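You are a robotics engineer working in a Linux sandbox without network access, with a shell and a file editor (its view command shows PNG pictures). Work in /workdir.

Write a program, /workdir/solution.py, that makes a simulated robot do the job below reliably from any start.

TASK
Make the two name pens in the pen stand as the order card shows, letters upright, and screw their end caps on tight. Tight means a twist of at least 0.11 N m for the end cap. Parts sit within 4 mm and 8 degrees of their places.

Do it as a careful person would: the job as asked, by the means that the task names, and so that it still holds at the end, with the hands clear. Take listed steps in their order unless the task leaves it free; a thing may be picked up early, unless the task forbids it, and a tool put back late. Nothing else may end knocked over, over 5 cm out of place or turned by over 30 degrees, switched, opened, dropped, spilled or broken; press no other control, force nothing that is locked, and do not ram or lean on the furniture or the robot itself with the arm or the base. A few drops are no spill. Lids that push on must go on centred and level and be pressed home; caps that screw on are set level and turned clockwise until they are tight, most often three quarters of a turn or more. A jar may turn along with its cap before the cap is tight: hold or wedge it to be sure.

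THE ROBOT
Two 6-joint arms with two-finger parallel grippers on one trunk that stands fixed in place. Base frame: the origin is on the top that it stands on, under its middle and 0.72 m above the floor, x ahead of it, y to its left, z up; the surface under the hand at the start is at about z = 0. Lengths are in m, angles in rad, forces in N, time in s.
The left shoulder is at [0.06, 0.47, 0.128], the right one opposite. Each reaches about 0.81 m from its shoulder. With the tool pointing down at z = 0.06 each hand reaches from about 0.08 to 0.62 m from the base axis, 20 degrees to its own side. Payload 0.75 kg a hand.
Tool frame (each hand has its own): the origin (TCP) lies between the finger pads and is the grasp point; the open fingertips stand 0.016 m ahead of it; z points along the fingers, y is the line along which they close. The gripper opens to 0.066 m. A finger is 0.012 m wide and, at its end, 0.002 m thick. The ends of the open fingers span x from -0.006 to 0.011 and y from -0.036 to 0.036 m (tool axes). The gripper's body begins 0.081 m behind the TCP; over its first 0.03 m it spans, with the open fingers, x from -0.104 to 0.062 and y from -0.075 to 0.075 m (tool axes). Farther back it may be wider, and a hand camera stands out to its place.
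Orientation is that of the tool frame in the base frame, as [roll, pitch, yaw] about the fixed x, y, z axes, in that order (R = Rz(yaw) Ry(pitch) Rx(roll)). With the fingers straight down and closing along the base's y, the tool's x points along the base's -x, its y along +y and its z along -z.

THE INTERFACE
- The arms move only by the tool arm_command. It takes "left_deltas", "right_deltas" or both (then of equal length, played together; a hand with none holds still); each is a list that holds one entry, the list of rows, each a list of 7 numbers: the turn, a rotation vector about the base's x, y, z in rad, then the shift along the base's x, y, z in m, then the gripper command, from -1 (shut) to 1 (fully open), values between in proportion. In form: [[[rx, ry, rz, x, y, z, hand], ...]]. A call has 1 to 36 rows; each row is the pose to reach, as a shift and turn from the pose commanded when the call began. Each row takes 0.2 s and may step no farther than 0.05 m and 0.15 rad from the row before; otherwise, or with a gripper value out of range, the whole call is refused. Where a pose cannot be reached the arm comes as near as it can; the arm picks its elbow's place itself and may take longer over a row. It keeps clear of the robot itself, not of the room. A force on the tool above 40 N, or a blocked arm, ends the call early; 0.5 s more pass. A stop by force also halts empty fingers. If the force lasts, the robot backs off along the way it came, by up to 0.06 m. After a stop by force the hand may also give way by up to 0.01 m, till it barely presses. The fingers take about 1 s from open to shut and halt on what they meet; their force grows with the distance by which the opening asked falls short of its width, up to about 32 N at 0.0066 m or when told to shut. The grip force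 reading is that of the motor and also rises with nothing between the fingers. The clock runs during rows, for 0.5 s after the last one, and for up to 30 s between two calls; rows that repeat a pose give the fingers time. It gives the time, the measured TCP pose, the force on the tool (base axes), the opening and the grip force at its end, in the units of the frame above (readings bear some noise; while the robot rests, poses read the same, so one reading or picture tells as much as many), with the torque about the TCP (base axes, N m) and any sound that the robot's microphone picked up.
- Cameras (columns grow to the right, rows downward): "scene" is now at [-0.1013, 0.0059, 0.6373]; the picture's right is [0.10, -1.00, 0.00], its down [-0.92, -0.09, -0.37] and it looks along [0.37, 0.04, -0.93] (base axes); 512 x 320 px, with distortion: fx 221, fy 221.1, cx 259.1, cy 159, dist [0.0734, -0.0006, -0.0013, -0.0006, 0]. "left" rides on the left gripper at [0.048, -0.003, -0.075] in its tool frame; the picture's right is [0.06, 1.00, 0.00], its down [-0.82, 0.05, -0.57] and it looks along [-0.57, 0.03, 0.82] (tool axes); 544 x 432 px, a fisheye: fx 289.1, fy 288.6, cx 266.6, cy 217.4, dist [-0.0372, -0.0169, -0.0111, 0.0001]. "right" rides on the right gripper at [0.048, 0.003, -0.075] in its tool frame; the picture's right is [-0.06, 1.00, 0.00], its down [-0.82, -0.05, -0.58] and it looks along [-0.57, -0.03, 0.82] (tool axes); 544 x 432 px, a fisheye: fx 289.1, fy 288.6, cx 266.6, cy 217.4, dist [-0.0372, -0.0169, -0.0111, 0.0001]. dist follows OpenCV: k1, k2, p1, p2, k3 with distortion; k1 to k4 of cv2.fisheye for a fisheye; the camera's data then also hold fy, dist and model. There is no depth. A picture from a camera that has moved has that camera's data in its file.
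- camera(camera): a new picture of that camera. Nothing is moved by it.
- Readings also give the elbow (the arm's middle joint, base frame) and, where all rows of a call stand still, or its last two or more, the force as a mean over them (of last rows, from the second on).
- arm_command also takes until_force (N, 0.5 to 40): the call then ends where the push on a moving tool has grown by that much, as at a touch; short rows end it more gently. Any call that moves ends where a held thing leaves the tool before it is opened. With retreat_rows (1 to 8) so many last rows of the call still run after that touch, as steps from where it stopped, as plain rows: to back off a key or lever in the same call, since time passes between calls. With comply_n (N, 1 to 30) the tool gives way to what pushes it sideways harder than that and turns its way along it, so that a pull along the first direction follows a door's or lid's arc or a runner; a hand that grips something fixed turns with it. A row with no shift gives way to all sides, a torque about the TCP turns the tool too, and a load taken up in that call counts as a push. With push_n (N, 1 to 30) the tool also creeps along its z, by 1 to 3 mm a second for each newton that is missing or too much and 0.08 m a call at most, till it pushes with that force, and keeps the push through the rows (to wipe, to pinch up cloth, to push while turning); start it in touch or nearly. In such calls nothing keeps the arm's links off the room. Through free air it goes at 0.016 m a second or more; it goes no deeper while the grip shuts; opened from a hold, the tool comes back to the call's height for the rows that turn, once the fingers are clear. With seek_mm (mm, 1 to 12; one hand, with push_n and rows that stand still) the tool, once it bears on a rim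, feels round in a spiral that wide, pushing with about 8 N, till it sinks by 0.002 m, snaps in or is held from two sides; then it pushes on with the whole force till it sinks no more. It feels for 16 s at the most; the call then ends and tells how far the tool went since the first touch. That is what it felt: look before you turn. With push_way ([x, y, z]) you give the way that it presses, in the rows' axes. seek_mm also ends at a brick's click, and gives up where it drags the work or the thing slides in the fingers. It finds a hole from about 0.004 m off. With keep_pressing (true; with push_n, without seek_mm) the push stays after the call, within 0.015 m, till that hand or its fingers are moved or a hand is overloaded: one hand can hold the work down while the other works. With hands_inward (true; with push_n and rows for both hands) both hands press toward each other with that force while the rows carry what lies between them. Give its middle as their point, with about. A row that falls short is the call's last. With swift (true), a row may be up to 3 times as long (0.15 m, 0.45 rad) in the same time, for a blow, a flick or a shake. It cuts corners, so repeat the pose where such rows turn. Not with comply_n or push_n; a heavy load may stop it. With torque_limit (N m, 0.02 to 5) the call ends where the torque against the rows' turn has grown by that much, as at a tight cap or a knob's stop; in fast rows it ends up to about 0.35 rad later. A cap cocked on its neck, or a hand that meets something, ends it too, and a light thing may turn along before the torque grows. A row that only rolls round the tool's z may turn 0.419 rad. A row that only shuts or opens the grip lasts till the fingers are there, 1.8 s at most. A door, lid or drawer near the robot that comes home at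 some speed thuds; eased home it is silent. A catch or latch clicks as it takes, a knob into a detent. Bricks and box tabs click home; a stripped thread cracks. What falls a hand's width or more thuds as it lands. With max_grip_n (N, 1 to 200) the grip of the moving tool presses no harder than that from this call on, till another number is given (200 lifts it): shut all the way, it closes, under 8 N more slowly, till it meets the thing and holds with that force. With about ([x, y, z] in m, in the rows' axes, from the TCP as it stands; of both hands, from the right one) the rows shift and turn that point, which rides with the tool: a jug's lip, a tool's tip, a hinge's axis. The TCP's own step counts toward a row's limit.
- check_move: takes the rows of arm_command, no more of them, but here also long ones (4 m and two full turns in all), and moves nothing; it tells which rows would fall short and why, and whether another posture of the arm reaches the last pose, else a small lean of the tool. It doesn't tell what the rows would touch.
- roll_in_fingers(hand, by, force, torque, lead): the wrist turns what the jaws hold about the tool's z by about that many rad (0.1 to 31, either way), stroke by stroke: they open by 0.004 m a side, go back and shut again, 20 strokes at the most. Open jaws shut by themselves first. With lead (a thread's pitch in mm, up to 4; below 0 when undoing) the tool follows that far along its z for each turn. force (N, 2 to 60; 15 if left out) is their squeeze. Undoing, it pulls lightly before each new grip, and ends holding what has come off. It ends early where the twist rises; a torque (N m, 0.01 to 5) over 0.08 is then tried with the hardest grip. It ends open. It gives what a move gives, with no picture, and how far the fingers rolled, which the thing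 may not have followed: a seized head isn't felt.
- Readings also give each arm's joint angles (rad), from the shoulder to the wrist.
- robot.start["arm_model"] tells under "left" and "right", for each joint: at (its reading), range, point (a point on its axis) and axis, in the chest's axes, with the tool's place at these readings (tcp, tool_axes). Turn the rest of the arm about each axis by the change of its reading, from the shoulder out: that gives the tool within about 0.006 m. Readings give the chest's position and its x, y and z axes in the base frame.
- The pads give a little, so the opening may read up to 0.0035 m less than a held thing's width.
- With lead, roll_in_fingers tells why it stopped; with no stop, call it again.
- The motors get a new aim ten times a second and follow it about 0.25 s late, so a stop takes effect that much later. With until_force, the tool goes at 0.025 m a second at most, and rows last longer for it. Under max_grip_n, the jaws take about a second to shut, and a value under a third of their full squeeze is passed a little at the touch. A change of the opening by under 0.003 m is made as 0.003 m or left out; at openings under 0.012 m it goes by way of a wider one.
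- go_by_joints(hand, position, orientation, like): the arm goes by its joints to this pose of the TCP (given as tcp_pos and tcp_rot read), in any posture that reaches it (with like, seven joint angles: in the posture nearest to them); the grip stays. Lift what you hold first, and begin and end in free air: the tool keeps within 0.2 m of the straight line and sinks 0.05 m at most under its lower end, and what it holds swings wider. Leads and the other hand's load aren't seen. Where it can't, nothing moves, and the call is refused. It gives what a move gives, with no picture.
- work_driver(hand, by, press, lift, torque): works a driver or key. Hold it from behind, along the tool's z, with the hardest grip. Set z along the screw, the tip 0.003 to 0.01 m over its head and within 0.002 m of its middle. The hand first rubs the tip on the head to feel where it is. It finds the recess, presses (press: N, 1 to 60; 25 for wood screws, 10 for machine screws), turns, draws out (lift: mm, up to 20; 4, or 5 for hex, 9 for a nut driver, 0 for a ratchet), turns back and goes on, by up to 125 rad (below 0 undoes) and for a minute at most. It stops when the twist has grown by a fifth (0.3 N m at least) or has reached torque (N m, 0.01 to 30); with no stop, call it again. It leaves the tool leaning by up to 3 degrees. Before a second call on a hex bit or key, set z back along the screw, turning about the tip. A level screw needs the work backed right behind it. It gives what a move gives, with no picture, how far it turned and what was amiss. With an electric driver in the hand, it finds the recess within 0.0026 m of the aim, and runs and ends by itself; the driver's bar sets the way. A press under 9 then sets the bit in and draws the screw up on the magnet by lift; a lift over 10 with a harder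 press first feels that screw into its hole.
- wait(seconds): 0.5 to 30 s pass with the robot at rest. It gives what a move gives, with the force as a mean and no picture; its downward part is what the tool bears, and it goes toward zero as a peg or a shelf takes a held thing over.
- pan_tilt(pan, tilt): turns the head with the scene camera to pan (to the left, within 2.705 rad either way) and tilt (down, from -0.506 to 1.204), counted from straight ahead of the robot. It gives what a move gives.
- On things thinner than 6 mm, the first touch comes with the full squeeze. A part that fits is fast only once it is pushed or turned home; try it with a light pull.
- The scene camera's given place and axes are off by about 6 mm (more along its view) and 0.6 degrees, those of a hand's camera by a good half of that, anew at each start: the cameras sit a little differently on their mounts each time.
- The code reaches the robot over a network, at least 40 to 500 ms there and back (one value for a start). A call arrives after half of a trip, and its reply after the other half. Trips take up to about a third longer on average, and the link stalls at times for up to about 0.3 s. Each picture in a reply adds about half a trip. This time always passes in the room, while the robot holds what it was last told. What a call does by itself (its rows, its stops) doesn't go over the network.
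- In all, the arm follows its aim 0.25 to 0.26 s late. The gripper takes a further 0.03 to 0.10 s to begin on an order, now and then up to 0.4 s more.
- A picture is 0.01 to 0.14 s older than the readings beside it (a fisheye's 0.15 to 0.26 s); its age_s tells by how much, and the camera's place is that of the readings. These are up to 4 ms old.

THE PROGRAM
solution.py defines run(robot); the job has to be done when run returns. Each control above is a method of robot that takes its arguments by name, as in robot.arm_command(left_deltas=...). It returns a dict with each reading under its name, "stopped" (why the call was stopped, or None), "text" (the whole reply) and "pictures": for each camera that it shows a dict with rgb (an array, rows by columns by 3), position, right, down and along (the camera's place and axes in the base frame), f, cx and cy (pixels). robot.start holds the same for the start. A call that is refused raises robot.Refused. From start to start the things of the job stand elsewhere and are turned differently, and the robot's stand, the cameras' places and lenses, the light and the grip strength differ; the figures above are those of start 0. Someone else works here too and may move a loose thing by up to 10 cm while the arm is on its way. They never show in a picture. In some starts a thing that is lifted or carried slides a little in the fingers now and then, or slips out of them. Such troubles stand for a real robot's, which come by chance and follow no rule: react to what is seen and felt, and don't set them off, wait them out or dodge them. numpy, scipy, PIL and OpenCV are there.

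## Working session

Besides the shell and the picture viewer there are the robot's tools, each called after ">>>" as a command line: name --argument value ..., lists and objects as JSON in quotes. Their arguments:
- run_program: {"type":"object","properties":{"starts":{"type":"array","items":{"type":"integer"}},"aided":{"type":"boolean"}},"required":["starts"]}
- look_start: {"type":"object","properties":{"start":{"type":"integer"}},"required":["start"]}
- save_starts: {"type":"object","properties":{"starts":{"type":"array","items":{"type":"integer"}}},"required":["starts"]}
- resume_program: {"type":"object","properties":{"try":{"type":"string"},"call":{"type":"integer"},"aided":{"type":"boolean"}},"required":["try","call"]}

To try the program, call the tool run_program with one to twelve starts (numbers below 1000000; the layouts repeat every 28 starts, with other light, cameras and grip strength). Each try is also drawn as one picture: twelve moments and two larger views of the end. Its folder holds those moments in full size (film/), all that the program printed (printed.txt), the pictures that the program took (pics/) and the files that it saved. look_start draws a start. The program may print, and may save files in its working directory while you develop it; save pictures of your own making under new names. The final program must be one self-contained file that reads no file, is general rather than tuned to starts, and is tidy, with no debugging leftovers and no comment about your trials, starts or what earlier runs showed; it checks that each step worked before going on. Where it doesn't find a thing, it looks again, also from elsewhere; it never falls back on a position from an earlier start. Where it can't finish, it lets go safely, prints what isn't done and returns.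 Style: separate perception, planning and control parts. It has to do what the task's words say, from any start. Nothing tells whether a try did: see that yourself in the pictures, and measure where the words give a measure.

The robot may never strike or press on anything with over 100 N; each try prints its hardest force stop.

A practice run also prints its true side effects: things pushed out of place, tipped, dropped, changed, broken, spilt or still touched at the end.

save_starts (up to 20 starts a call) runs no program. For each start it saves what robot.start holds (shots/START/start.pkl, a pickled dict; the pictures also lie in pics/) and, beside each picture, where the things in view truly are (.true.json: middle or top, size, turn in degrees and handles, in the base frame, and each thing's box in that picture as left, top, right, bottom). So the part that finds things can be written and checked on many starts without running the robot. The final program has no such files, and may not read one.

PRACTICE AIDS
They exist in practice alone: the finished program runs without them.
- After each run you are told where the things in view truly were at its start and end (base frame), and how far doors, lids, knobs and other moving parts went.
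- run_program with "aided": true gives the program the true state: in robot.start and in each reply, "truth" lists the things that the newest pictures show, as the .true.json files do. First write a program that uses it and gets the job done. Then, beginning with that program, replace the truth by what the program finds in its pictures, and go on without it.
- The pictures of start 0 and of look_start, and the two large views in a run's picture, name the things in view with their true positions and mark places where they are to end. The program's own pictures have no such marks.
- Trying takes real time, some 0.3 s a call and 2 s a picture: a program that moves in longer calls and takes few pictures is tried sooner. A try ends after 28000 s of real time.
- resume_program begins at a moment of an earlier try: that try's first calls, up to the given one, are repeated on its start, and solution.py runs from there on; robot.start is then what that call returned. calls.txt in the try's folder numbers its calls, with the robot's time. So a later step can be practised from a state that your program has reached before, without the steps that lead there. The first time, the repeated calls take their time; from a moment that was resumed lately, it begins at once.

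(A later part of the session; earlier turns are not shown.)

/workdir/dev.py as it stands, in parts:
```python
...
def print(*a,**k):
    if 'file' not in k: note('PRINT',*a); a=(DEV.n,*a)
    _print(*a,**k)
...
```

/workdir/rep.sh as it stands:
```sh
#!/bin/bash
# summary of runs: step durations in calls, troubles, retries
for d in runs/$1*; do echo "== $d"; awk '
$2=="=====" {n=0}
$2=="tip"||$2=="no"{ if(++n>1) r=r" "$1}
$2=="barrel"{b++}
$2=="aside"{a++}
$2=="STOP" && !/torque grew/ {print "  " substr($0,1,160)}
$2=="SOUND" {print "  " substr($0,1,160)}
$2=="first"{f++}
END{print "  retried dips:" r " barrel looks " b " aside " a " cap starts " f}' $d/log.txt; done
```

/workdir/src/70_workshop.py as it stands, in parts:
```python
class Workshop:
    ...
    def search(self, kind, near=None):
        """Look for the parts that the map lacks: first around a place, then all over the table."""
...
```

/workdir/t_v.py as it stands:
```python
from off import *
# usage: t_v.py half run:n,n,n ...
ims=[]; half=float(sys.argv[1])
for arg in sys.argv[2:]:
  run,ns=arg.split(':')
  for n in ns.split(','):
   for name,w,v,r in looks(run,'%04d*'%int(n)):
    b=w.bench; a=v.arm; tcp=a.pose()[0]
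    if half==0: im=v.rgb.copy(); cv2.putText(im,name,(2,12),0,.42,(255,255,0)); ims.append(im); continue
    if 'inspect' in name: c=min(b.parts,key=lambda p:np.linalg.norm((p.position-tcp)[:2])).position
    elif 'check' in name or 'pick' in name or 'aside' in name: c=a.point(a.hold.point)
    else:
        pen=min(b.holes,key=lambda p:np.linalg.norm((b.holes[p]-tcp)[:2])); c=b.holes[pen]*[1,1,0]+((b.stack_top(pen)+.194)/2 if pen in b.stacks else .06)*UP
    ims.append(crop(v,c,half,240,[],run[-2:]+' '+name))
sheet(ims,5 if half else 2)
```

>>> run_program --starts '[42,43,44,45,46,47,48,49,50,51,52,54]'

```text
start 42: the program ran to its end; ended at 1126 s after 824 calls; force stops 0; side effects: none; picture: runs/056_start42/film.png
truly, at the start (base frame, m): teal pen middle [0.31, -0.254, 0.006], turned 178.0 degrees; letter bead middle [0.31, 0.178, 0.008], turned 101.0 degrees; letter bead middle [0.361, 0.226, 0.008], turned 16.0 degrees; letter bead middle [0.449, 0.143, 0.008], turned 173.0 degrees; letter bead middle [0.359, 0.036, 0.008], turned -1.0 degrees; letter bead middle [0.288, 0.301, 0.008], turned -105.0 degrees; letter bead middle [0.065, -0.099, 0.008], turned -28.0 degrees; pink round bead middle [0.35, 0.116, 0.007], turned 68.0 degrees; purple pen middle [0.367, -0.307, 0.006], turned 171.0 degrees; yellow round bead middle [0.346, -0.116, 0.011], turned 82.0 degrees; letter bead middle [0.094, 0.021, 0.008], turned -107.0 degrees; letter bead middle [0.403, -0.087, 0.008], turned 67.0 degrees; letter bead middle [0.21, 0.27, 0.008], turned 153.0 degrees; letter bead middle [0.453, 0.079, 0.008], turned -15.0 degrees; yellow round bead middle [0.433, -0.279, 0.011], turned -40.0 degrees; end cap middle [0.084, -0.206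, 0.007], turned 39.0 degrees
truly, at the end (base frame, m): teal pen middle [0.269, 0.044, 0.099], turned -116.0 degrees; letter bead middle [0.269, 0.043, 0.151], turned 157.0 degrees; letter bead middle [0.269, 0.044, 0.106], turned 67.0 degrees; letter bead middle [0.269, 0.043, 0.136], turned 67.0 degrees; letter bead middle [0.269, 0.044, 0.121], turned 68.0 degrees; letter bead middle [0.269, 0.044, 0.091], turned 72.0 degrees; letter bead middle [0.269, 0.043, 0.166], turned -112.0 degrees; pink round bead middle [0.268, 0.042, 0.181], turned 139.0 degrees; purple pen middle [0.268, -0.044, 0.099], turned -83.0 degrees; yellow round bead middle [0.265, -0.043, 0.177], turned -30.0 degrees; letter bead middle [0.267, -0.044, 0.113], turned 173.0 degrees; letter bead middle [0.266, -0.043, 0.128], turned 90.0 degrees; letter bead middle [0.266, -0.043, 0.143], turned -5.0 degrees; letter bead middle [0.266, -0.043, 0.158], turned -96.0 degrees; yellow round bead middle [0.268, -0.045, 0.095], turned -114.0 degrees; end cap middle [0.265, -0.043, 0.196], turned 121.0 degrees
824 calls 824 t 1125.5 real 1519

start 43: the program ran to its end; ended at 1265 s after 913 calls; force stops 0; side effects: none; picture: runs/056_start43/film.png
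truly, at the start (base frame, m): teal pen middle [0.231, -0.19, 0.006], turned -173.0 degrees; letter bead middle [0.141, 0.09, 0.008], turned -157.0 degrees; letter bead middle [0.354, 0.147, 0.008], turned -111.0 degrees; letter bead middle [0.133, 0.23, 0.008], turned 20.0 degrees; letter bead middle [0.196, 0.274, 0.008], turned 3.0 degrees; letter bead middle [0.286, 0.144, 0.008], turned -160.0 degrees; letter bead middle [0.263, 0.308, 0.008], turned -172.0 degrees; pink round bead middle [0.046, 0.118, 0.007], turned -15.0 degrees; purple pen middle [0.315, -0.105, 0.006], turned 154.0 degrees; yellow round bead middle [0.042, -0.107, 0.011], turned -143.0 degrees; letter bead middle [0.317, 0.098, 0.008], turned 55.0 degrees; letter bead middle [-0.015, 0.079, 0.008], turned 22.0 degrees; letter bead middle [0.249, 0.196, 0.008], turned -163.0 degrees; letter bead middle [0.072, 0.057, 0.008], turned 146.0 degrees; yellow round bead middle [0.07, -0.171, 0.011], turned 137.0 degrees; end cap middle [0.176, -0.162, 0.007], turned 61.0 degrees
truly, at the end (base frame, m): teal pen middle [0.221, 0.096, 0.099], turned -118.0 degrees; letter bead middle [0.221, 0.097, 0.151], turned 148.0 degrees; letter bead middle [0.22, 0.096, 0.121], turned -118.0 degrees; letter bead middle [0.221, 0.097, 0.136], turned 59.0 degrees; letter bead middle [0.221, 0.097, 0.166], turned -127.0 degrees; pink round bead middle [0.221, 0.097, 0.181], turned 13.0 degrees; purple pen middle [0.222, 0.003, 0.099], turned -83.0 degrees; yellow round bead middle [0.225, 0.001, 0.177], turned 84.0 degrees; letter bead middle [0.223, 0.003, 0.113], turned 67.0 degrees; letter bead middle [0.224, 0.003, 0.143], turned 70.0 degrees; letter bead middle [0.223, 0.003, 0.128], turned -23.0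 degrees; letter bead middle [0.224, 0.002, 0.158], turned -118.0 degrees; yellow round bead middle [0.222, 0.003, 0.095], turned 35.0 degrees; end cap middle [0.221, 0.097, 0.196], turned 66.0 degrees; end cap middle [0.225, 0.001, 0.196], turned -40.0 degrees; sticky notes middle [0.62, -0.51, 0.005], turned -73.0 degrees
913 calls 913 t 1265.1 real 1704

start 44: the program ran to its end; ended at 1102 s after 832 calls; force stops 0; side effects: none; picture: runs/056_start44/film.png
truly, at the start (base frame, m): teal pen middle [0.179, -0.185, 0.006], turned 167.0 degrees; letter bead middle [0.067, 0.213, 0.008], turned 120.0 degrees; letter bead middle [0.227, 0.307, 0.008], turned 151.0 degrees; letter bead middle [0.35, 0.359, 0.008], turned 128.0 degrees; letter bead middle [0.264, 0.353, 0.008], turned 135.0 degrees; letter bead middle [0.19, 0.32, 0.008], turned -96.0 degrees; letter bead middle [0.382, 0.153, 0.008], turned 0.0 degrees; pink round bead middle [0.178, -0.363, 0.007], turned 135.0 degrees; purple pen middle [0.354, -0.085, 0.006], turned 142.0 degrees; yellow round bead middle [0.327, -0.388, 0.011], turned -179.0 degrees; letter bead middle [0.131, 0.102, 0.008], turned 24.0 degrees; letter bead middle [0.244, 0.396, 0.008], turned -94.0 degrees; letter bead middle [0.096, 0.041, 0.008], turned 158.0 degrees; letter bead middle [0.366, 0.097, 0.008], turned 33.0 degrees; yellow round bead middle [0.256, -0.139, 0.011], turned 141.0 degrees; end cap middle [0.144, 0.14, 0.007], turned 32.0 degrees
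truly, at the end (base frame, m): teal pen middle [0.273, 0.096, 0.099], turned 147.0 degrees; letter bead middle [0.273, 0.097, 0.106], turned 72.0 degrees; letter bead middle [0.273, 0.097, 0.121], turned 162.0 degrees; letter bead middle [0.274, 0.097, 0.136], turned 72.0 degrees; letter bead middle [0.275, 0.097, 0.151], turned 72.0 degrees; letter bead middle [0.276, 0.097, 0.166], turned -18.0 degrees; pink round bead middle [0.276, 0.097, 0.181], turned -3.0 degrees; purple pen middle [0.273, 0.003, 0.099], turned 164.0 degrees; yellow round bead middle [0.276, 0.0, 0.177], turned 4.0 degrees; letter bead middle [0.274, 0.002, 0.113], turned 19.0 degrees; letter bead middle [0.275, 0.001, 0.143], turned -135.0 degrees; letter bead middle [0.274, 0.001, 0.128], turned 135.0 degrees; letter bead middle [0.276, 0.001, 0.158], turned -135.0 degrees; yellow round bead middle [0.273, 0.003, 0.095], turned -76.0 degrees; end cap middle [0.277, 0.097, 0.196], turned 174.0 degrees; end cap middle [0.277, 0.0, 0.196], turned -21.0 degrees
832 calls 832 t 1102.0 real 1583

start 45: the program ran to its end; ended at 1359 s after 849 calls; force stops 0; side effects: none; picture: runs/056_start45/film.png
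truly, at the start (base frame, m): teal pen middle [0.251, -0.196, 0.006], turned 177.0 degrees; letter bead middle [0.247, 0.17, 0.008], turned 149.0 degrees; letter bead middle [0.241, 0.322, 0.008], turned -18.0 degrees; letter bead middle [0.158, 0.124, 0.008], turned -90.0 degrees; letter bead middle [0.196, -0.059, 0.008], turned 41.0 degrees; letter bead middle [0.354, 0.007, 0.008], turned 137.0 degrees; letter bead middle [0.12, 0.289, 0.008], turned -169.0 degrees; pink round bead middle [0.175, -0.373, 0.007], turned 86.0 degrees; purple pen middle [0.319, -0.269, 0.006], turned -168.0 degrees; yellow round bead middle [0.503, -0.202, 0.011], turned 180.0 degrees; letter bead middle [0.398, 0.242, 0.008], turned -65.0 degrees; letter bead middle [0.417, 0.287, 0.008], turned -139.0 degrees; letter bead middle [0.196, 0.142, 0.008], turned -42.0 degrees; letter bead middle [0.283, 0.267, 0.008], turned 142.0 degrees; yellow round bead middle [0.366, -0.087, 0.011], turned -87.0 degrees; end cap middle [0.136, 0.005, 0.007], turned -82.0 degrees
truly, at the end (base frame, m): teal pen middle [0.27, 0.097, 0.099], turned -123.0 degrees; letter bead middle [0.27, 0.098, 0.121], turned 144.0 degrees; letter bead middle [0.27, 0.1, 0.166], turned -123.0 degrees; purple pen middle [0.273, 0.003, 0.099], turned -81.0 degrees; yellow round bead middle [0.275, 0.002, 0.177], turned 146.0 degrees; letter bead middle [0.273, 0.003, 0.113], turned -92.0 degrees; letter bead middle [0.274, 0.003, 0.128], turned 177.0 degrees; letter bead middle [0.274, 0.002, 0.143], turned -93.0 degrees; letter bead middle [0.275, 0.002, 0.158], turned 87.0 degrees; yellow round bead middle [0.273, 0.004, 0.095], turned -154.0 degrees; end cap middle [0.269, 0.1, 0.196], turned -116.0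 degrees; end cap middle [0.276, 0.001, 0.196], turned -40.0 degrees
849 calls 849 t 1358.6 real 1752

start 46: the program ran to its end; ended at 1564 s after 1104 calls; force stops 0; side effects: none; picture: runs/056_start46/film.png
truly, at the start (base frame, m): teal pen middle [0.308, -0.385, 0.006], turned -172.0 degrees; letter bead middle [0.395, -0.043, 0.008], turned 110.0 degrees; letter bead middle [0.278, 0.146, 0.008], turned 88.0 degrees; letter bead middle [0.225, 0.109, 0.008], turned -167.0 degrees; letter bead middle [0.431, 0.222, 0.008], turned 108.0 degrees; letter bead middle [0.431, 0.07, 0.008], turned 70.0 degrees; letter bead middle [0.355, 0.244, 0.008], turned -53.0 degrees; pink round bead middle [0.249, -0.557, 0.007], turned -147.0 degrees; purple pen middle [0.405, -0.353, 0.006], turned -148.0 degrees; yellow round bead middle [0.101, -0.083, 0.011], turned 23.0 degrees; letter bead middle [0.322, 0.112, 0.008], turned 127.0 degrees; letter bead middle [0.137, 0.31, 0.008], turned -168.0 degrees; letter bead middle [0.178, 0.086, 0.008], turned -155.0 degrees; letter bead middle [0.364, 0.006, 0.008], turned -86.0 degrees; yellow round bead middle [0.291, -0.242, 0.011], turned 143.0 degrees; end cap middle [0.199, -0.154, 0.007], turned -85.0 degrees
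truly, at the end (base frame, m): teal pen middle [0.269, -0.055, 0.099], turned 173.0 degrees; letter bead middle [0.269, -0.055, 0.091], turned 104.0 degrees; letter bead middle [0.269, -0.055, 0.106], turned -174.0 degrees; letter bead middle [0.268, -0.056, 0.121], turned -82.0 degrees; letter bead middle [0.268, -0.056, 0.136], turned 3.0 degrees; letter bead middle [0.268, -0.056, 0.151], turned 3.0 degrees; letter bead middle [0.268, -0.056, 0.166], turned 1.0 degrees; pink round bead middle [0.267, -0.056, 0.181], turned 108.0 degrees; purple pen middle [0.272, -0.145, 0.099], turned -92.0 degrees; yellow round bead middle [0.272, -0.145, 0.095], turned -127.0 degrees; letter bead middle [0.272, -0.144, 0.113], turned 160.0 degrees; letter bead middle [0.273, -0.144, 0.143], turned -112.0 degrees; letter bead middle [0.273, -0.144, 0.128], turned -112.0 degrees; letter bead middle [0.274, -0.144, 0.158], turned -23.0 degrees; yellow round bead middle [0.275, -0.144, 0.177], turned 4.0 degrees; end cap middle [0.267, -0.055, 0.196], turned -78.0 degrees
464 Trouble with the purple pen: the bead does not go onto its rod
1104 calls 1104 t 1564.1 real 1907

start 47: the program ran to its end; ended at 1191 s after 839 calls; force stops 0; side effects: none; picture: runs/056_start47/film.png
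truly, at the start (base frame, m): teal pen middle [0.322, -0.123, 0.006], turned 179.0 degrees; letter bead middle [0.374, 0.113, 0.008], turned 135.0 degrees; letter bead middle [0.259, 0.325, 0.008], turned -35.0 degrees; letter bead middle [0.473, 0.109, 0.008], turned 48.0 degrees; letter bead middle [0.342, 0.059, 0.008], turned -107.0 degrees; letter bead middle [0.133, 0.093, 0.008], turned 18.0 degrees; letter bead middle [0.165, -0.078, 0.008], turned 112.0 degrees; pink round bead middle [0.181, -0.278, 0.007], turned 83.0 degrees; purple pen middle [0.378, -0.183, 0.006], turned 179.0 degrees; yellow round bead middle [0.469, -0.185, 0.011], turned -146.0 degrees; letter bead middle [0.158, 0.194, 0.008], turned -90.0 degrees; letter bead middle [0.312, 0.298, 0.008], turned 85.0 degrees; letter bead middle [0.388, 0.229, 0.008], turned 12.0 degrees; letter bead middle [0.431, 0.46, 0.008], turned 9.0 degrees; yellow round bead middle [0.243, -0.344, 0.011], turned -108.0 degrees; end cap middle [0.071, -0.22, 0.007], turned 44.0 degrees
truly, at the end (base frame, m): teal pen middle [0.269, 0.143, 0.099], turned 146.0 degrees; letter bead middle [0.269, 0.144, 0.091], turned 145.0 degrees; letter bead middle [0.269, 0.143, 0.106], turned 142.0 degrees; letter bead middle [0.268, 0.142, 0.136], turned -37.0 degrees; letter bead middle [0.268, 0.142, 0.121], turned -36.0 degrees; letter bead middle [0.268, 0.142, 0.151], turned -127.0 degrees; letter bead middle [0.267, 0.141, 0.166], turned 52.0 degrees; pink round bead middle [0.267, 0.141, 0.181], turned 145.0 degrees; purple pen middle [0.27, 0.057, 0.099], turned -177.0 degrees; yellow round bead middle [0.27, 0.059, 0.177], turned -153.0 degrees; letter bead middle [0.27, 0.057, 0.113], turned -87.0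 degrees; letter bead middle [0.27, 0.058, 0.143], turned 5.0 degrees; letter bead middle [0.27, 0.058, 0.128], turned -177.0 degrees; letter bead middle [0.27, 0.058, 0.158], turned -84.0 degrees; yellow round bead middle [0.27, 0.057, 0.095], turned 48.0 degrees; end cap middle [0.27, 0.058, 0.196], turned -55.0 degrees
839 calls 839 t 1191.4 real 1596

start 48: the program ran to its end; ended at 1319 s after 920 calls; force stops 0; side effects: none; picture: runs/056_start48/film.png
truly, at the start (base frame, m): teal pen middle [0.318, -0.343, 0.006], turned -179.0 degrees; letter bead middle [0.196, 0.096, 0.008], turned 113.0 degrees; letter bead middle [0.194, -0.084, 0.008], turned -93.0 degrees; letter bead middle [0.19, 0.049, 0.008], turned -119.0 degrees; letter bead middle [0.176, -0.216, 0.008], turned 43.0 degrees; letter bead middle [0.315, 0.011, 0.008], turned 148.0 degrees; letter bead middle [0.215, 0.196, 0.008], turned -127.0 degrees; pink round bead middle [0.131, -0.045, 0.007], turned 57.0 degrees; purple pen middle [0.366, -0.39, 0.006], turned 172.0 degrees; yellow round bead middle [0.385, -0.155, 0.011], turned -94.0 degrees; letter bead middle [0.323, 0.199, 0.008], turned 115.0 degrees; letter bead middle [0.133, 0.31, 0.008], turned 24.0 degrees; letter bead middle [0.232, 0.06, 0.008], turned -15.0 degrees; letter bead middle [0.442, -0.217, 0.008], turned -29.0 degrees; yellow round bead middle [0.387, 0.006, 0.011], turned 54.0 degrees; end cap middle [0.212, -0.303, 0.007], turned 47.0 degrees
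truly, at the end (base frame, m): teal pen middle [0.27, -0.054, 0.099], turned 109.0 degrees; letter bead middle [0.27, -0.054, 0.151], turned -31.0 degrees; letter bead middle [0.27, -0.054, 0.106], turned -123.0 degrees; letter bead middle [0.27, -0.054, 0.136], turned 42.0 degrees; letter bead middle [0.27, -0.054, 0.121], turned 57.0 degrees; letter bead middle [0.27, -0.054, 0.091], turned 152.0 degrees; letter bead middle [0.27, -0.054, 0.166], turned 52.0 degrees; pink round bead middle [0.27, -0.053, 0.181], turned 107.0 degrees; purple pen middle [0.272, -0.144, 0.099], turned -94.0 degrees; yellow round bead middle [0.272, -0.145, 0.095], turned -145.0 degrees; letter bead middle [0.273, -0.144, 0.113], turned 161.0 degrees; letter bead middle [0.273, -0.144, 0.143], turned -19.0 degrees; letter bead middle [0.272, -0.144, 0.128], turned -109.0 degrees; letter bead middle [0.274, -0.144, 0.158], turned 73.0 degrees; yellow round bead middle [0.274, -0.143, 0.177], turned 40.0 degrees; end cap middle [0.274, -0.144, 0.196], turned -161.0 degrees
920 calls 920 t 1318.8 real 1691

start 49: the program ran to its end; ended at 1439 s after 854 calls; force stops 0; side effects: none; picture: runs/056_start49/film.png
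truly, at the start (base frame, m): teal pen middle [0.313, -0.149, 0.006], turned -177.0 degrees; letter bead middle [0.344, 0.085, 0.008], turned -12.0 degrees; letter bead middle [0.339, 0.135, 0.008], turned -92.0 degrees; letter bead middle [0.378, 0.402, 0.008], turned 113.0 degrees; letter bead middle [0.103, 0.045, 0.008], turned -78.0 degrees; letter bead middle [0.192, 0.398, 0.008], turned -11.0 degrees; letter bead middle [0.328, 0.312, 0.008], turned 7.0 degrees; pink round bead middle [0.262, 0.231, 0.007], turned 175.0 degrees; purple pen middle [0.407, -0.11, 0.006], turned -179.0 degrees; yellow round bead middle [0.116, -0.257, 0.011], turned -86.0 degrees; letter bead middle [0.296, 0.404, 0.008], turned 131.0 degrees; letter bead middle [0.312, 0.543, 0.008], turned -15.0 degrees; letter bead middle [0.402, 0.174, 0.008], turned 93.0 degrees; letter bead middle [0.18, 0.275, 0.008], turned 88.0 degrees; yellow round bead middle [0.185, 0.153, 0.011], turned -32.0 degrees; end cap middle [0.207, -0.08, 0.007], turned -120.0 degrees
truly, at the end (base frame, m): teal pen middle [0.27, 0.147, 0.099], turned 173.0 degrees; letter bead middle [0.27, 0.146, 0.091], turned 80.0 degrees; letter bead middle [0.27, 0.147, 0.106], turned 80.0 degrees; letter bead middle [0.27, 0.148, 0.121], turned -100.0 degrees; letter bead middle [0.27, 0.148, 0.136], turned -11.0 degrees; letter bead middle [0.27, 0.148, 0.151], turned 72.0 degrees; letter bead middle [0.27, 0.148, 0.166], turned 163.0 degrees; pink round bead middle [0.27, 0.149, 0.181], turned -109.0 degrees; purple pen middle [0.27, 0.056, 0.099], turned -117.0 degrees; yellow round bead middle [0.27, 0.057, 0.095], turned 147.0 degrees; letter bead middle [0.271, 0.056, 0.113], turned -121.0 degrees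; letter bead middle [0.27, 0.057, 0.128], turned 59.0 degrees; letter bead middle [0.271, 0.057, 0.143], turned 59.0 degrees; letter bead middle [0.271, 0.057, 0.158], turned -127.0 degrees; yellow round bead middle [0.271, 0.057, 0.177], turned -57.0 degrees; end cap middle [0.27, 0.149, 0.196], turned -161.0 degrees
854 calls 854 t 1439.3 real 1830

start 50: the program ran to its end; ended at 1224 s after 864 calls; force stops 0; side effects: none; picture: runs/056_start50/film.png
truly, at the start (base frame, m): teal pen middle [0.191, -0.128, 0.006], turned 160.0 degrees; letter bead middle [0.286, 0.5, 0.008], turned 119.0 degrees; letter bead middle [0.147, 0.076, 0.008], turned -78.0 degrees; letter bead middle [0.062, 0.204, 0.008], turned 47.0 degrees; letter bead middle [0.35, 0.063, 0.008], turned -143.0 degrees; letter bead middle [0.288, 0.29, 0.008], turned 100.0 degrees; letter bead middle [0.407, 0.09, 0.008], turned 154.0 degrees; pink round bead middle [0.443, 0.12, 0.007], turned -81.0 degrees; purple pen middle [0.34, -0.188, 0.006], turned 161.0 degrees; yellow round bead middle [0.103, -0.201, 0.011], turned 82.0 degrees; letter bead middle [0.354, 0.105, 0.008], turned -148.0 degrees; letter bead middle [0.282, 0.375, 0.008], turned -145.0 degrees; letter bead middle [0.139, 0.122, 0.008], turned 172.0 degrees; letter bead middle [0.243, 0.278, 0.008], turned 155.0 degrees; yellow round bead middle [0.494, -0.231, 0.011], turned -149.0 degrees; end cap middle [0.117, -0.116, 0.007], turned 39.0 degrees
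truly, at the end (base frame, m): teal pen middle [0.27, 0.144, 0.099], turned -131.0 degrees; letter bead middle [0.269, 0.144, 0.091], turned -108.0 degrees; letter bead middle [0.27, 0.143, 0.106], turned -110.0 degrees; letter bead middle [0.269, 0.143, 0.121], turned 162.0 degrees; letter bead middle [0.269, 0.143, 0.151], turned 163.0 degrees; letter bead middle [0.269, 0.143, 0.166], turned -16.0 degrees; pink round bead middle [0.269, 0.143, 0.181], turned 173.0 degrees; purple pen middle [0.27, 0.056, 0.099], turned -118.0 degrees; yellow round bead middle [0.27, 0.056, 0.095], turned -72.0 degrees; letter bead middle [0.271, 0.056, 0.113], turned -27.0 degrees; letter bead middle [0.27, 0.056, 0.128], turned -29.0 degrees; letter bead middle [0.271, 0.057, 0.143], turned 151.0 degrees; letter bead middle [0.271, 0.057, 0.158], turned 61.0 degrees; yellow round bead middle [0.271, 0.057, 0.177], turned 157.0 degrees; end cap middle [0.27, 0.057, 0.196], turned 42.0 degrees; end cap middle [0.269, 0.143, 0.196], turned -168.0 degrees
863 calls 863 t 1223.9 real 1581

start 51: the program ran to its end; ended at 1118 s after 847 calls; force stops 0; side effects: none; picture: runs/056_start51/film.png
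truly, at the start (base frame, m): teal pen middle [0.245, -0.201, 0.006], turned -149.0 degrees; letter bead middle [0.197, 0.526, 0.008], turned -61.0 degrees; letter bead middle [0.316, 0.279, 0.008], turned 80.0 degrees; letter bead middle [0.035, 0.277, 0.008], turned -9.0 degrees; letter bead middle [0.323, -0.012, 0.008], turned 57.0 degrees; letter bead middle [0.255, 0.372, 0.008], turned 151.0 degrees; letter bead middle [0.415, 0.212, 0.008], turned -156.0 degrees; pink round bead middle [0.381, 0.066, 0.007], turned -93.0 degrees; purple pen middle [0.397, -0.107, 0.006], turned -157.0 degrees; yellow round bead middle [0.335, -0.356, 0.011], turned 173.0 degrees; letter bead middle [0.269, 0.256, 0.008], turned 37.0 degrees; letter bead middle [0.115, 0.171, 0.008], turned -107.0 degrees; letter bead middle [0.183, 0.093, 0.008], turned -142.0 degrees; letter bead middle [0.157, 0.168, 0.008], turned -166.0 degrees; yellow round bead middle [0.123, 0.074, 0.011], turned 68.0 degrees; end cap middle [0.087, 0.114, 0.007], turned -92.0 degrees
truly, at the end (base frame, m): teal pen middle [0.268, 0.144, 0.099], turned 149.0 degrees; letter bead middle [0.266, 0.143, 0.151], turned -119.0 degrees; letter bead middle [0.268, 0.143, 0.106], turned 153.0 degrees; letter bead middle [0.267, 0.144, 0.121], turned 62.0 degrees; letter bead middle [0.268, 0.144, 0.091], turned -117.0 degrees; letter bead middle [0.266, 0.143, 0.166], turned 150.0 degrees; pink round bead middle [0.266, 0.143, 0.181], turned -59.0 degrees; purple pen middle [0.27, 0.057, 0.099], turned -178.0 degrees; yellow round bead middle [0.27, 0.057, 0.095], turned -44.0 degrees; letter bead middle [0.271, 0.057, 0.113], turned -166.0 degrees; letter bead middle [0.27, 0.058, 0.143], turned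 -71.0 degrees; letter bead middle [0.27, 0.058, 0.128], turned -161.0 degrees; letter bead middle [0.27, 0.058, 0.158], turned -139.0 degrees; yellow round bead middle [0.27, 0.059, 0.177], turned 1.0 degrees; end cap middle [0.265, 0.143, 0.196], turned -49.0 degrees; end cap middle [0.27, 0.059, 0.196], turned -147.0 degrees
847 calls 847 t 1118.2 real 1468

start 52: the program ran to its end; ended at 1501 s after 916 calls; force stops 0; side effects: none; picture: runs/056_start52/film.png
truly, at the start (base frame, m): teal pen middle [0.314, -0.146, 0.006], turned 180.0 degrees; letter bead middle [0.281, 0.411, 0.008], turned 48.0 degrees; letter bead middle [0.189, 0.086, 0.008], turned 4.0 degrees; letter bead middle [0.363, 0.127, 0.008], turned 149.0 degrees; letter bead middle [0.405, 0.217, 0.008], turned -37.0 degrees; letter bead middle [0.381, 0.261, 0.008], turned -4.0 degrees; letter bead middle [0.484, 0.305, 0.008], turned -74.0 degrees; pink round bead middle [0.375, -0.074, 0.007], turned -146.0 degrees; purple pen middle [0.432, -0.169, 0.006], turned -170.0 degrees; yellow round bead middle [0.148, -0.209, 0.011], turned -160.0 degrees; letter bead middle [0.151, 0.136, 0.008], turned 136.0 degrees; letter bead middle [0.289, 0.484, 0.008], turned -49.0 degrees; letter bead middle [0.112, 0.097, 0.008], turned -89.0 degrees; letter bead middle [0.35, 0.055, 0.008], turned 162.0 degrees; yellow round bead middle [0.067, 0.065, 0.011], turned 107.0 degrees; end cap middle [0.192, -0.175, 0.007], turned 29.0 degrees
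truly, at the end (base frame, m): teal pen middle [0.272, 0.145, 0.099], turned 149.0 degrees; letter bead middle [0.272, 0.145, 0.091], turned 57.0 degrees; letter bead middle [0.272, 0.145, 0.106], turned -121.0 degrees; letter bead middle [0.273, 0.145, 0.121], turned 149.0 degrees; letter bead middle [0.274, 0.146, 0.136], turned 151.0 degrees; letter bead middle [0.274, 0.146, 0.151], turned 154.0 degrees; letter bead middle [0.275, 0.146, 0.166], turned -25.0 degrees; pink round bead middle [0.275, 0.146, 0.181], turned -152.0 degrees; purple pen middle [0.27, 0.054, 0.099], turned -179.0 degrees; yellow round bead middle [0.27, 0.054, 0.095], turned 50.0 degrees; letter bead middle [0.271, 0.053, 0.113], turned 95.0 degrees; letter bead middle [0.271, 0.053, 0.128], turned -175.0 degrees; letter bead middle [0.27, 0.053, 0.143], turned 94.0 degrees; letter bead middle [0.27, 0.053, 0.158], turned -86.0 degrees; yellow round bead middle [0.27, 0.053, 0.177], turned -99.0 degrees; end cap middle [0.271, 0.053, 0.196], turned -34.0 degrees
231 Trouble with the teal pen: the letter bead is not where it was
916 calls 916 t 1500.6 real 1826

start 54: the program ran to its end; ended at 1210 s after 890 calls; force stops 0; side effects: none; picture: runs/056_start54/film.png
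truly, at the start (base frame, m): teal pen middle [0.257, -0.271, 0.006], turned -174.0 degrees; letter bead middle [0.238, 0.174, 0.008], turned -143.0 degrees; letter bead middle [0.137, 0.079, 0.008], turned 140.0 degrees; letter bead middle [0.126, 0.272, 0.008], turned -95.0 degrees; letter bead middle [0.177, 0.159, 0.008], turned 10.0 degrees; letter bead middle [0.269, 0.245, 0.008], turned 177.0 degrees; letter bead middle [0.033, 0.106, 0.008], turned 12.0 degrees; pink round bead middle [0.326, -0.403, 0.007], turned 23.0 degrees; purple pen middle [0.302, -0.27, 0.006], turned -178.0 degrees; yellow round bead middle [0.468, -0.184, 0.011], turned -15.0 degrees; letter bead middle [0.15, -0.001, 0.008], turned -132.0 degrees; letter bead middle [0.224, 0.086, 0.008], turned 64.0 degrees; letter bead middle [0.402, 0.113, 0.008], turned 106.0 degrees; letter bead middle [0.087, 0.346, 0.008], turned -155.0 degrees; yellow round bead middle [0.137, -0.085, 0.011], turned 61.0 degrees; end cap middle [0.167, -0.251, 0.007], turned -50.0 degrees
truly, at the end (base frame, m): teal pen middle [0.218, -0.006, 0.099], turned 141.0 degrees; letter bead middle [0.217, -0.006, 0.091], turned -121.0 degrees; letter bead middle [0.217, -0.007, 0.106], turned 141.0 degrees; letter bead middle [0.216, -0.007, 0.136], turned -37.0 degrees; letter bead middle [0.217, -0.007, 0.121], turned 51.0 degrees; letter bead middle [0.216, -0.007, 0.151], turned -127.0 degrees; letter bead middle [0.215, -0.008, 0.166], turned 56.0 degrees; pink round bead middle [0.215, -0.008, 0.181], turned -129.0 degrees; purple pen middle [0.219, -0.096, 0.099], turned -74.0 degrees; yellow round bead middle [0.218, -0.097, 0.177], turned -94.0 degrees; letter bead middle [0.218, -0.097, 0.128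], turned 92.0 degrees; letter bead middle [0.218, -0.097, 0.158], turned -180.0 degrees; yellow round bead middle [0.219, -0.096, 0.095], turned 90.0 degrees; end cap middle [0.218, -0.097, 0.196], turned 60.0 degrees; end cap middle [0.215, -0.008, 0.196], turned 44.0 degrees; succulent middle [0.62, 0.53, 0.053], turned -90.0 degrees
191 Trouble with the purple pen: the letter bead is not where it was
890 calls 890 t 1210.1 real 1662
```

```bash
cd /workdir && ./rep.sh 056 | paste - - | cut -c1-200; awk '$1>=325 && $1<=520' runs/056_start46/log.txt | grep -v "hold\|inspect" | cut -c1-130 | head -70
```

```text
== runs/056_start42	  retried dips: barrel looks 6 aside 1 cap starts 2
== runs/056_start43	  retried dips: 193 barrel looks 9 aside 1 cap starts 2
== runs/056_start44	  retried dips: barrel looks 6 aside  cap starts 2
== runs/056_start45	  retried dips: 626 barrel looks 7 aside  cap starts 2
== runs/056_start46	  retried dips: 154 163 172 283 372 390 404 413 422 440 452 776 barrel looks 13 aside 1 cap starts 2
== runs/056_start47	  retried dips: barrel looks 6 aside 1 cap starts 2
== runs/056_start48	  retried dips: 711 723 barrel looks 11 aside 1 cap starts 2
== runs/056_start49	  retried dips: 542 barrel looks 6 aside 1 cap starts 2
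== runs/056_start50	  retried dips: 273 barrel looks 9 aside 2 cap starts 2
== runs/056_start51	  retried dips: barrel looks 6 aside 2 cap starts 2
== runs/056_start52	  retried dips: 745 754 765 barrel looks 7 aside 2 cap starts 2
== runs/056_start54	  retried dips: 231 249 barrel looks 6 aside 1 cap starts 2
326 over [-0.2 -0.4  4.3]
327 dip [ 1.2  1.4 -5.9]
328 low [  0.2   1.4 -40.9] 0.03799999999999998
335 stack 0.73 0.74 [ 3.5 -4.9  0. ] [ 0.2 -0.   0. ]
335 ===== purple pen yellow bead t 507
335 plan yellow bead right 1.2 [0.287, -0.24, 0.011] True
345 grip 0.0221 [ 0.3 -0.7  0.3]
355 tip 0.72 [  5.   -5.6 147.6] [0. 0. 0.]
364 over [-0.5 -0.5  4. ]
365 dip [ 0.5  3.  -0.9]
372 tip 0.69 [  5.5  -5.5 147.6] [0. 0. 0.]
382 over [-1.1 -0.5  4.6]
383 dip [ 1.   3.9 -1.1]
390 tip 0.73 [  6.4  -1.6 147.6] [0.1 0.1 0. ]
396 over [-0.4 -1.1  3.5]
397 dip [ 0.8  2.7 -1.5]
404 tip 0.72 [  6.2  -1.2 147.6] [0.1 0.1 0. ]
405 over [-0.2  0.5  4.6]
406 dip [ 1.1  3.2 -2.1]
413 tip 0.72 [  6.1  -1.5 147.6] [-0.1  0.1  0. ]
414 over [-1.7 -1.   2.7]
415 dip [-0.   2.4 -1.5]
422 tip 0.72 [  6.1  -2.9 147.6] [-0.   0.1  0. ]
432 over [ 0.5 -1.5  4.2]
433 dip [ 1.9  1.1 -1.8]
440 tip 0.73 [  6.5  -1.6 147.6] [0. 0. 0.]
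444 over [-0.5  1.   3.8]
445 dip [ 0.7  3.4 -2.1]
452 tip 0.73 [  6.2  -3.  147.6] [-0.1  0.   0. ]
462 over [-1.7 -1.4  4. ]
463 dip [-1.   1.1 -1.5]
464 PRINT Trouble with the purple pen: the bead does not go onto its rod
466 aside [ 360. -200.   11.]
474 ===== purple pen yellow bead t 680
474 plan yellow bead right 1.0 [0.357, -0.201, 0.011] True
485 grip 0.0239 [-0.4  1.   0.8]
495 tip 0.73 [  7.3  -2.1 147.6] [0. 0. 0.]
505 over [-0.5 -1.2  4.5]
506 dip [ 0.1 -0.2 -6.9]
507 low [ -0.7  -0.5 -25.6] 0.023000000000000024
514 stack 0.49 0.63 [ 5.6 -2.9  0. ] [ 0.  -0.1  0. ]
514 ===== purple pen end cap t 732
514 plan end cap right 2.8 [0.222, -0.319, 0.007] True
```

```bash
cd /workdir && awk '$1>=355 && $1<=415' runs/056_start46/steps.txt | cut -c1-170; awk '$1>=495 && $1<=507' runs/056_start46/steps.txt | cut -c1-170
```

```text
356 r nudge q 0.81 -0.06 1.71 0.36 1.28 -1.09 ask   0.0  10.7   0.0  -3.5  15.1   0.0 got   4.0  12.4  -0.8  -8.1  16.9   7.8
357 r nudge q 0.82 -0.04 1.71 0.36 1.29 -1.08 ask   0.0  -0.0   0.0  -2.9  -3.2   0.0 got   0.0  -0.1  -0.1   0.2  -3.6  -1.8
358 r nudge q 0.82 -0.04 1.71 0.36 1.29 -1.08 ask   0.0  -0.0   0.0  -3.1   0.0   0.0 got  -0.4   0.9  -1.0   0.1   0.3  -0.4
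359 r nudge q 0.82 -0.04 1.71 0.36 1.29 -1.08 ask   0.0  -0.0   0.0  -2.5   1.9   0.0 got   0.7   0.1  -1.1  -1.6   0.2   1.5
360 r nudge q 0.82 -0.04 1.71 0.36 1.29 -1.08 ask   0.0  -0.0   0.0  -2.4   2.7   0.0 got  -0.9  -0.6   0.3  -4.5   7.2  -1.2
361 r nudge q 0.82 -0.04 1.71 0.35 1.30 -1.08 ask   0.0  -0.0   0.0   3.8  -4.5   0.0 got  -0.6   0.0  -0.2   1.3  -1.6  -2.7
362 r nudge q 0.82 -0.04 1.71 0.35 1.29 -1.08 ask   0.0  -0.0   0.0   3.5  -2.2   0.0 got  -0.9   0.5  -1.4   8.1   0.7  -1.0
363 r nudge q 0.82 -0.04 1.71 0.36 1.30 -1.08 ask   0.0   0.0   0.0  -3.0  -0.0   0.0 got  -0.3  -1.6   2.3  -9.2  -2.4  -0.7
364 r nudge q 0.82 -0.04 1.71 0.35 1.29 -1.08 ask   0.0   0.0   0.0   7.1  -0.0   0.0 got  -0.7   1.1  -0.8   8.5   0.2  -3.2
365 r dip q 0.81 -0.04 1.71 0.36 1.29 -1.09 ask   0.0  31.9   0.0   0.0   0.0   0.0 got   0.2  18.1  -3.6   8.6  -5.0  -4.4
373 r nudge q 0.81 -0.07 1.72 0.37 1.29 -1.09 ask   0.0  21.7   0.0   3.1   1.8   0.0 got  -1.1  16.0  -0.9   2.6   2.6   0.5
374 r nudge q 0.81 -0.05 1.71 0.37 1.29 -1.09 ask   0.0   6.7   0.0   2.4   0.0   0.0 got   0.0   1.4   4.8   1.6  -4.2   0.2
375 r nudge q 0.81 -0.05 1.72 0.37 1.28 -1.08 ask   0.0   0.0   0.0   1.3  -2.1   0.0 got  -0.4   0.4  -0.3   3.4  -6.9  -2.4
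376 r nudge q 0.81 -0.05 1.72 0.38 1.28 -1.09 ask   0.0   0.0   0.0  -1.4   5.4   0.0 got   0.1   1.6  -2.1   0.1   3.0  -0.6
377 r nudge q 0.81 -0.05 1.72 0.38 1.28 -1.09 ask   0.0   0.0   0.0  -2.0   5.2   0.0 got   0.1  -1.2   1.1  -5.8   0.3   2.9
378 r nudge q 0.81 -0.05 1.72 0.37 1.28 -1.08 ask   0.0   0.0   0.0   3.6   3.3   0.0 got   0.8   0.8  -1.0   1.5   7.0   5.0
379 r nudge q 0.81 -0.05 1.72 0.37 1.29 -1.08 ask   0.0   0.0   0.0   0.0  -2.8   0.0 got   0.0  -0.0  -0.3  -0.0   0.3   0.1
380 r nudge q 0.81 -0.05 1.72 0.37 1.29 -1.08 ask   0.0   0.0   0.0   0.0  -2.8   0.0 got   0.0  -0.1  -0.1  -0.8  -5.3  -1.6
381 r nudge q 0.81 -0.05 1.72 0.37 1.28 -1.08 ask   0.0   0.0   0.0   0.0   2.8   0.0 got   0.4  -0.5   1.1   0.1   3.8   0.1
382 r nudge q 0.81 -0.05 1.72 0.37 1.29 -1.08 ask   0.0   0.0   0.0   0.0  -2.7   0.0 got   0.4   0.0  -0.4  -1.1  -1.6   0.8
383 r dip q 0.81 -0.05 1.72 0.37 1.28 -1.08 ask   0.0  31.9   0.0   0.0   0.0   0.0 got  -1.1  26.2 -10.7   9.7  -0.6  -0.9
391 r nudge q 0.82 -0.05 1.70 0.37 1.28 -1.08 ask   0.0  15.8   0.0  -4.6  15.9   0.0 got  -0.4  22.1  -0.1  -2.7  17.4  -6.8
392 r nudge q 0.81 -0.02 1.70 0.36 1.30 -1.09 ask   0.0  -5.8   0.0  -0.0  -1.6   0.0 got   0.6   0.1  -0.9   0.6  -0.3   1.6
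393 r nudge q 0.82 -0.02 1.69 0.36 1.30 -1.09 ask   0.0  -5.4   0.0  -2.8  -0.0   0.0 got   0.2  -1.2   0.7  -1.0  -1.4   0.6
394 r nudge q 0.82 -0.03 1.70 0.36 1.30 -1.09 ask   0.0  -4.8   0.0  -2.0  -0.0   0.0 got  -0.4  -3.1  -0.6   1.1   1.9  -2.2
395 r nudge q 0.82 -0.03 1.69 0.36 1.30 -1.09 ask   0.0  -0.0   0.0  -2.4  -0.0   0.0 got  -0.3  -0.3   0.6  -7.7  -3.6  -1.9
396 r nudge q 0.82 -0.03 1.70 0.36 1.30 -1.09 ask   0.0  -0.0   0.0   6.0   2.0   0.0 got   0.4  -0.4   0.9   6.3   0.2   2.1
397 r dip q 0.82 -0.03 1.70 0.36 1.30 -1.09 ask   0.0  31.6   0.0   0.0   0.0   0.0 got  -0.9  20.3  -6.1  10.8  -3.0  -1.5
405 r nudge q 0.82 -0.05 1.70 0.37 1.28 -1.08 ask   0.0  20.5   0.0   2.9   5.0   0.0 got   0.2  17.7   2.2   4.7   1.0   0.3
406 r dip q 0.82 -0.03 1.70 0.37 1.28 -1.08 ask   0.0  31.4   0.0   0.0   0.0   0.0 got  -1.2  24.1  -6.5   6.5   2.4  -2.5
414 r nudge q 0.82 -0.06 1.71 0.37 1.28 -1.08 ask   0.0  19.4   0.0  -0.0   6.5   0.0 got  -0.6  23.0  -0.4   0.2   8.7  -0.8
415 r dip q 0.82 -0.03 1.70 0.37 1.29 -1.08 ask   0.0  31.6   0.0   0.0   0.0   0.0 got  -0.9  21.0 -10.3   6.6   1.5   0.1
496 r nudge q 1.13 -0.09 1.75 -0.30 1.20 0.94 ask   0.0  14.9   0.0   3.9   9.1   0.0 got   1.1  12.4   0.6   3.4   1.7   2.0
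497 r nudge q 1.13 -0.08 1.75 -0.30 1.20 0.94 ask   0.0   0.0   0.0  -1.8   6.6   0.0 got  -1.9   1.3  -1.5  -0.4   4.2  -3.4
498 r nudge q 1.13 -0.08 1.75 -0.30 1.20 0.94 ask   0.0   0.0   0.0   2.4   3.5   0.0 got   0.8  -0.7   0.8   1.6   6.3   0.3
499 r nudge q 1.13 -0.08 1.75 -0.30 1.21 0.94 ask   0.0   0.0   0.0  -0.0  -3.6   0.0 got   1.6   0.9   0.4  -3.3  -6.0   8.4
500 r nudge q 1.14 -0.08 1.75 -0.30 1.20 0.95 ask   0.0   0.0   0.0  -0.0   2.7   0.0 got  -0.6  -0.9   1.3   1.7   4.3  -0.9
501 r nudge q 1.13 -0.08 1.75 -0.30 1.21 0.95 ask   0.0   0.0   0.0  -1.4  -3.4   0.0 got   0.3  -0.8   1.2  -2.3  -7.6  -0.8
502 r nudge q 1.13 -0.08 1.75 -0.30 1.20 0.95 ask   0.0   0.0   0.0   0.0   2.6   0.0 got  -0.2   0.1   0.3  -0.2  -0.1   0.9
503 r nudge q 1.13 -0.08 1.75 -0.30 1.20 0.95 ask   0.0   0.0   0.0   0.0   2.3   0.0 got   1.1   1.1  -1.7  -0.2   7.8   0.1
504 r nudge q 1.14 -0.08 1.75 -0.30 1.21 0.95 ask   0.0   0.0   0.0  -0.0  -2.8   0.0 got  -0.2   0.6  -1.0  -0.4   0.9   1.7
505 r nudge q 1.14 -0.08 1.75 -0.30 1.21 0.95 ask   0.0   0.0   0.0   0.0  -2.4   0.0 got   0.0  -0.0  -0.3   0.0   0.3  -0.1
506 r dip q 1.14 -0.08 1.75 -0.30 1.21 0.95 ask   0.0  31.4   0.0   0.0   0.0   0.0 got  -1.5  28.0   1.4   2.5   0.6  -2.1
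```

```bash
cd /workdir && python3 - <<'E'
import glob,re,numpy as np,collections
S=collections.defaultdict(list)
for f in sorted(glob.glob('runs/05[06]*/log.txt')):
    cur=None
    for l in open(f):
        p=l.split()
        if p[1]=='=====': cur=dict(kind=p[4],n=p[0],run=f[5:-8],tips=0,over=[]); S[p[4]].append(cur)
        if p[1]=='tip': cur['tips']+=1
        if p[1]=='grip' and cur: cur['grip']=' '.join(p[2:])
        if p[1]=='over': cur['over'].append(np.round(np.linalg.norm(np.array(re.search(r'\[(.*)\]',l)[1].split(),float)[:2]),1))
for k in ('letter','pink','yellow'):
    print(k,collections.Counter(c['tips'] for c in S[k]))
    for c in S[k]:
        if c['tips']>1: print('  ',c['run'][-2:],c['n'],c['grip'],*c['over'])
E
awk '$1>=335 && $1<=405' runs/056_start46/log.txt | grep "hold\|inspect"; python3 t_v.py 0.025 056_start46:347,353,355,370,372,487,493,495
```

```text
letter Counter({1: 199, 0: 12, 2: 7, 3: 2})
   34 543 0.0139 [-0.2 -0.1 1.6] 0.2 1.0
   38 186 0.0138 [0.6 0.3 1.1] 0.7 0.9
   40 284 0.0139 [-0.3 -0.1 1.7] 1.1 1.4
   43 157 0.0140 [-0.2 0.3 1.5] 0.9 0.8
   45 588 0.0139 [-1.1 -0.4 1. ] 1.2 1.6
   46 248 0.0140 [0.3 0.2 0.1] 0.8 1.3
   46 733 0.0138 [1.4 0.8 0.6] 0.4 1.4
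   48 676 0.0141 [ 0. -0.7 0.8] 0.9 0.8 0.6
   54 201 0.0139 [ 0.7 -1.1 1.1] 0.6 1.6 0.1
pink Counter({1: 19, 0: 6})
yellow Counter({1: 39, 4: 2, 8: 1, 2: 1})
   46 121 0.0221 [-0.2 -0.1 0.3] 0.8 1.1 1.9 0.5
   46 335 0.0221 [ 0.3 -0.7 0.3] 0.7 1.2 1.2 0.5 2.0 1.6 1.1 2.2
   49 502 0.0239 [ 1.1 -0.4 0.3] 0.7 0.9
   52 712 0.0222 [ 0.1 -0.1 -0.2] 0.2 1.3 0.6 1.1
338 inspect yellow bead 0.63 [-0.4 -0.2  0. ] 0
340 inspect yellow bead 0.64 [-0.2  0.3  0. ] 0
344 inspect yellow bead 0.55 [-0.1  0.2  0. ] 0
347 hold 0.73 [0.5 0.4 0.3] 0.32
353 hold 0.67 [0.5 0.3 0.3] 0.22
370 hold 0.70 [0.5 0.4 0.3] 0.27
388 hold 0.71 [0.3 0.4 0.2] 0.29
402 hold 0.71 [0.1 0.4 0.1] 0.32
```

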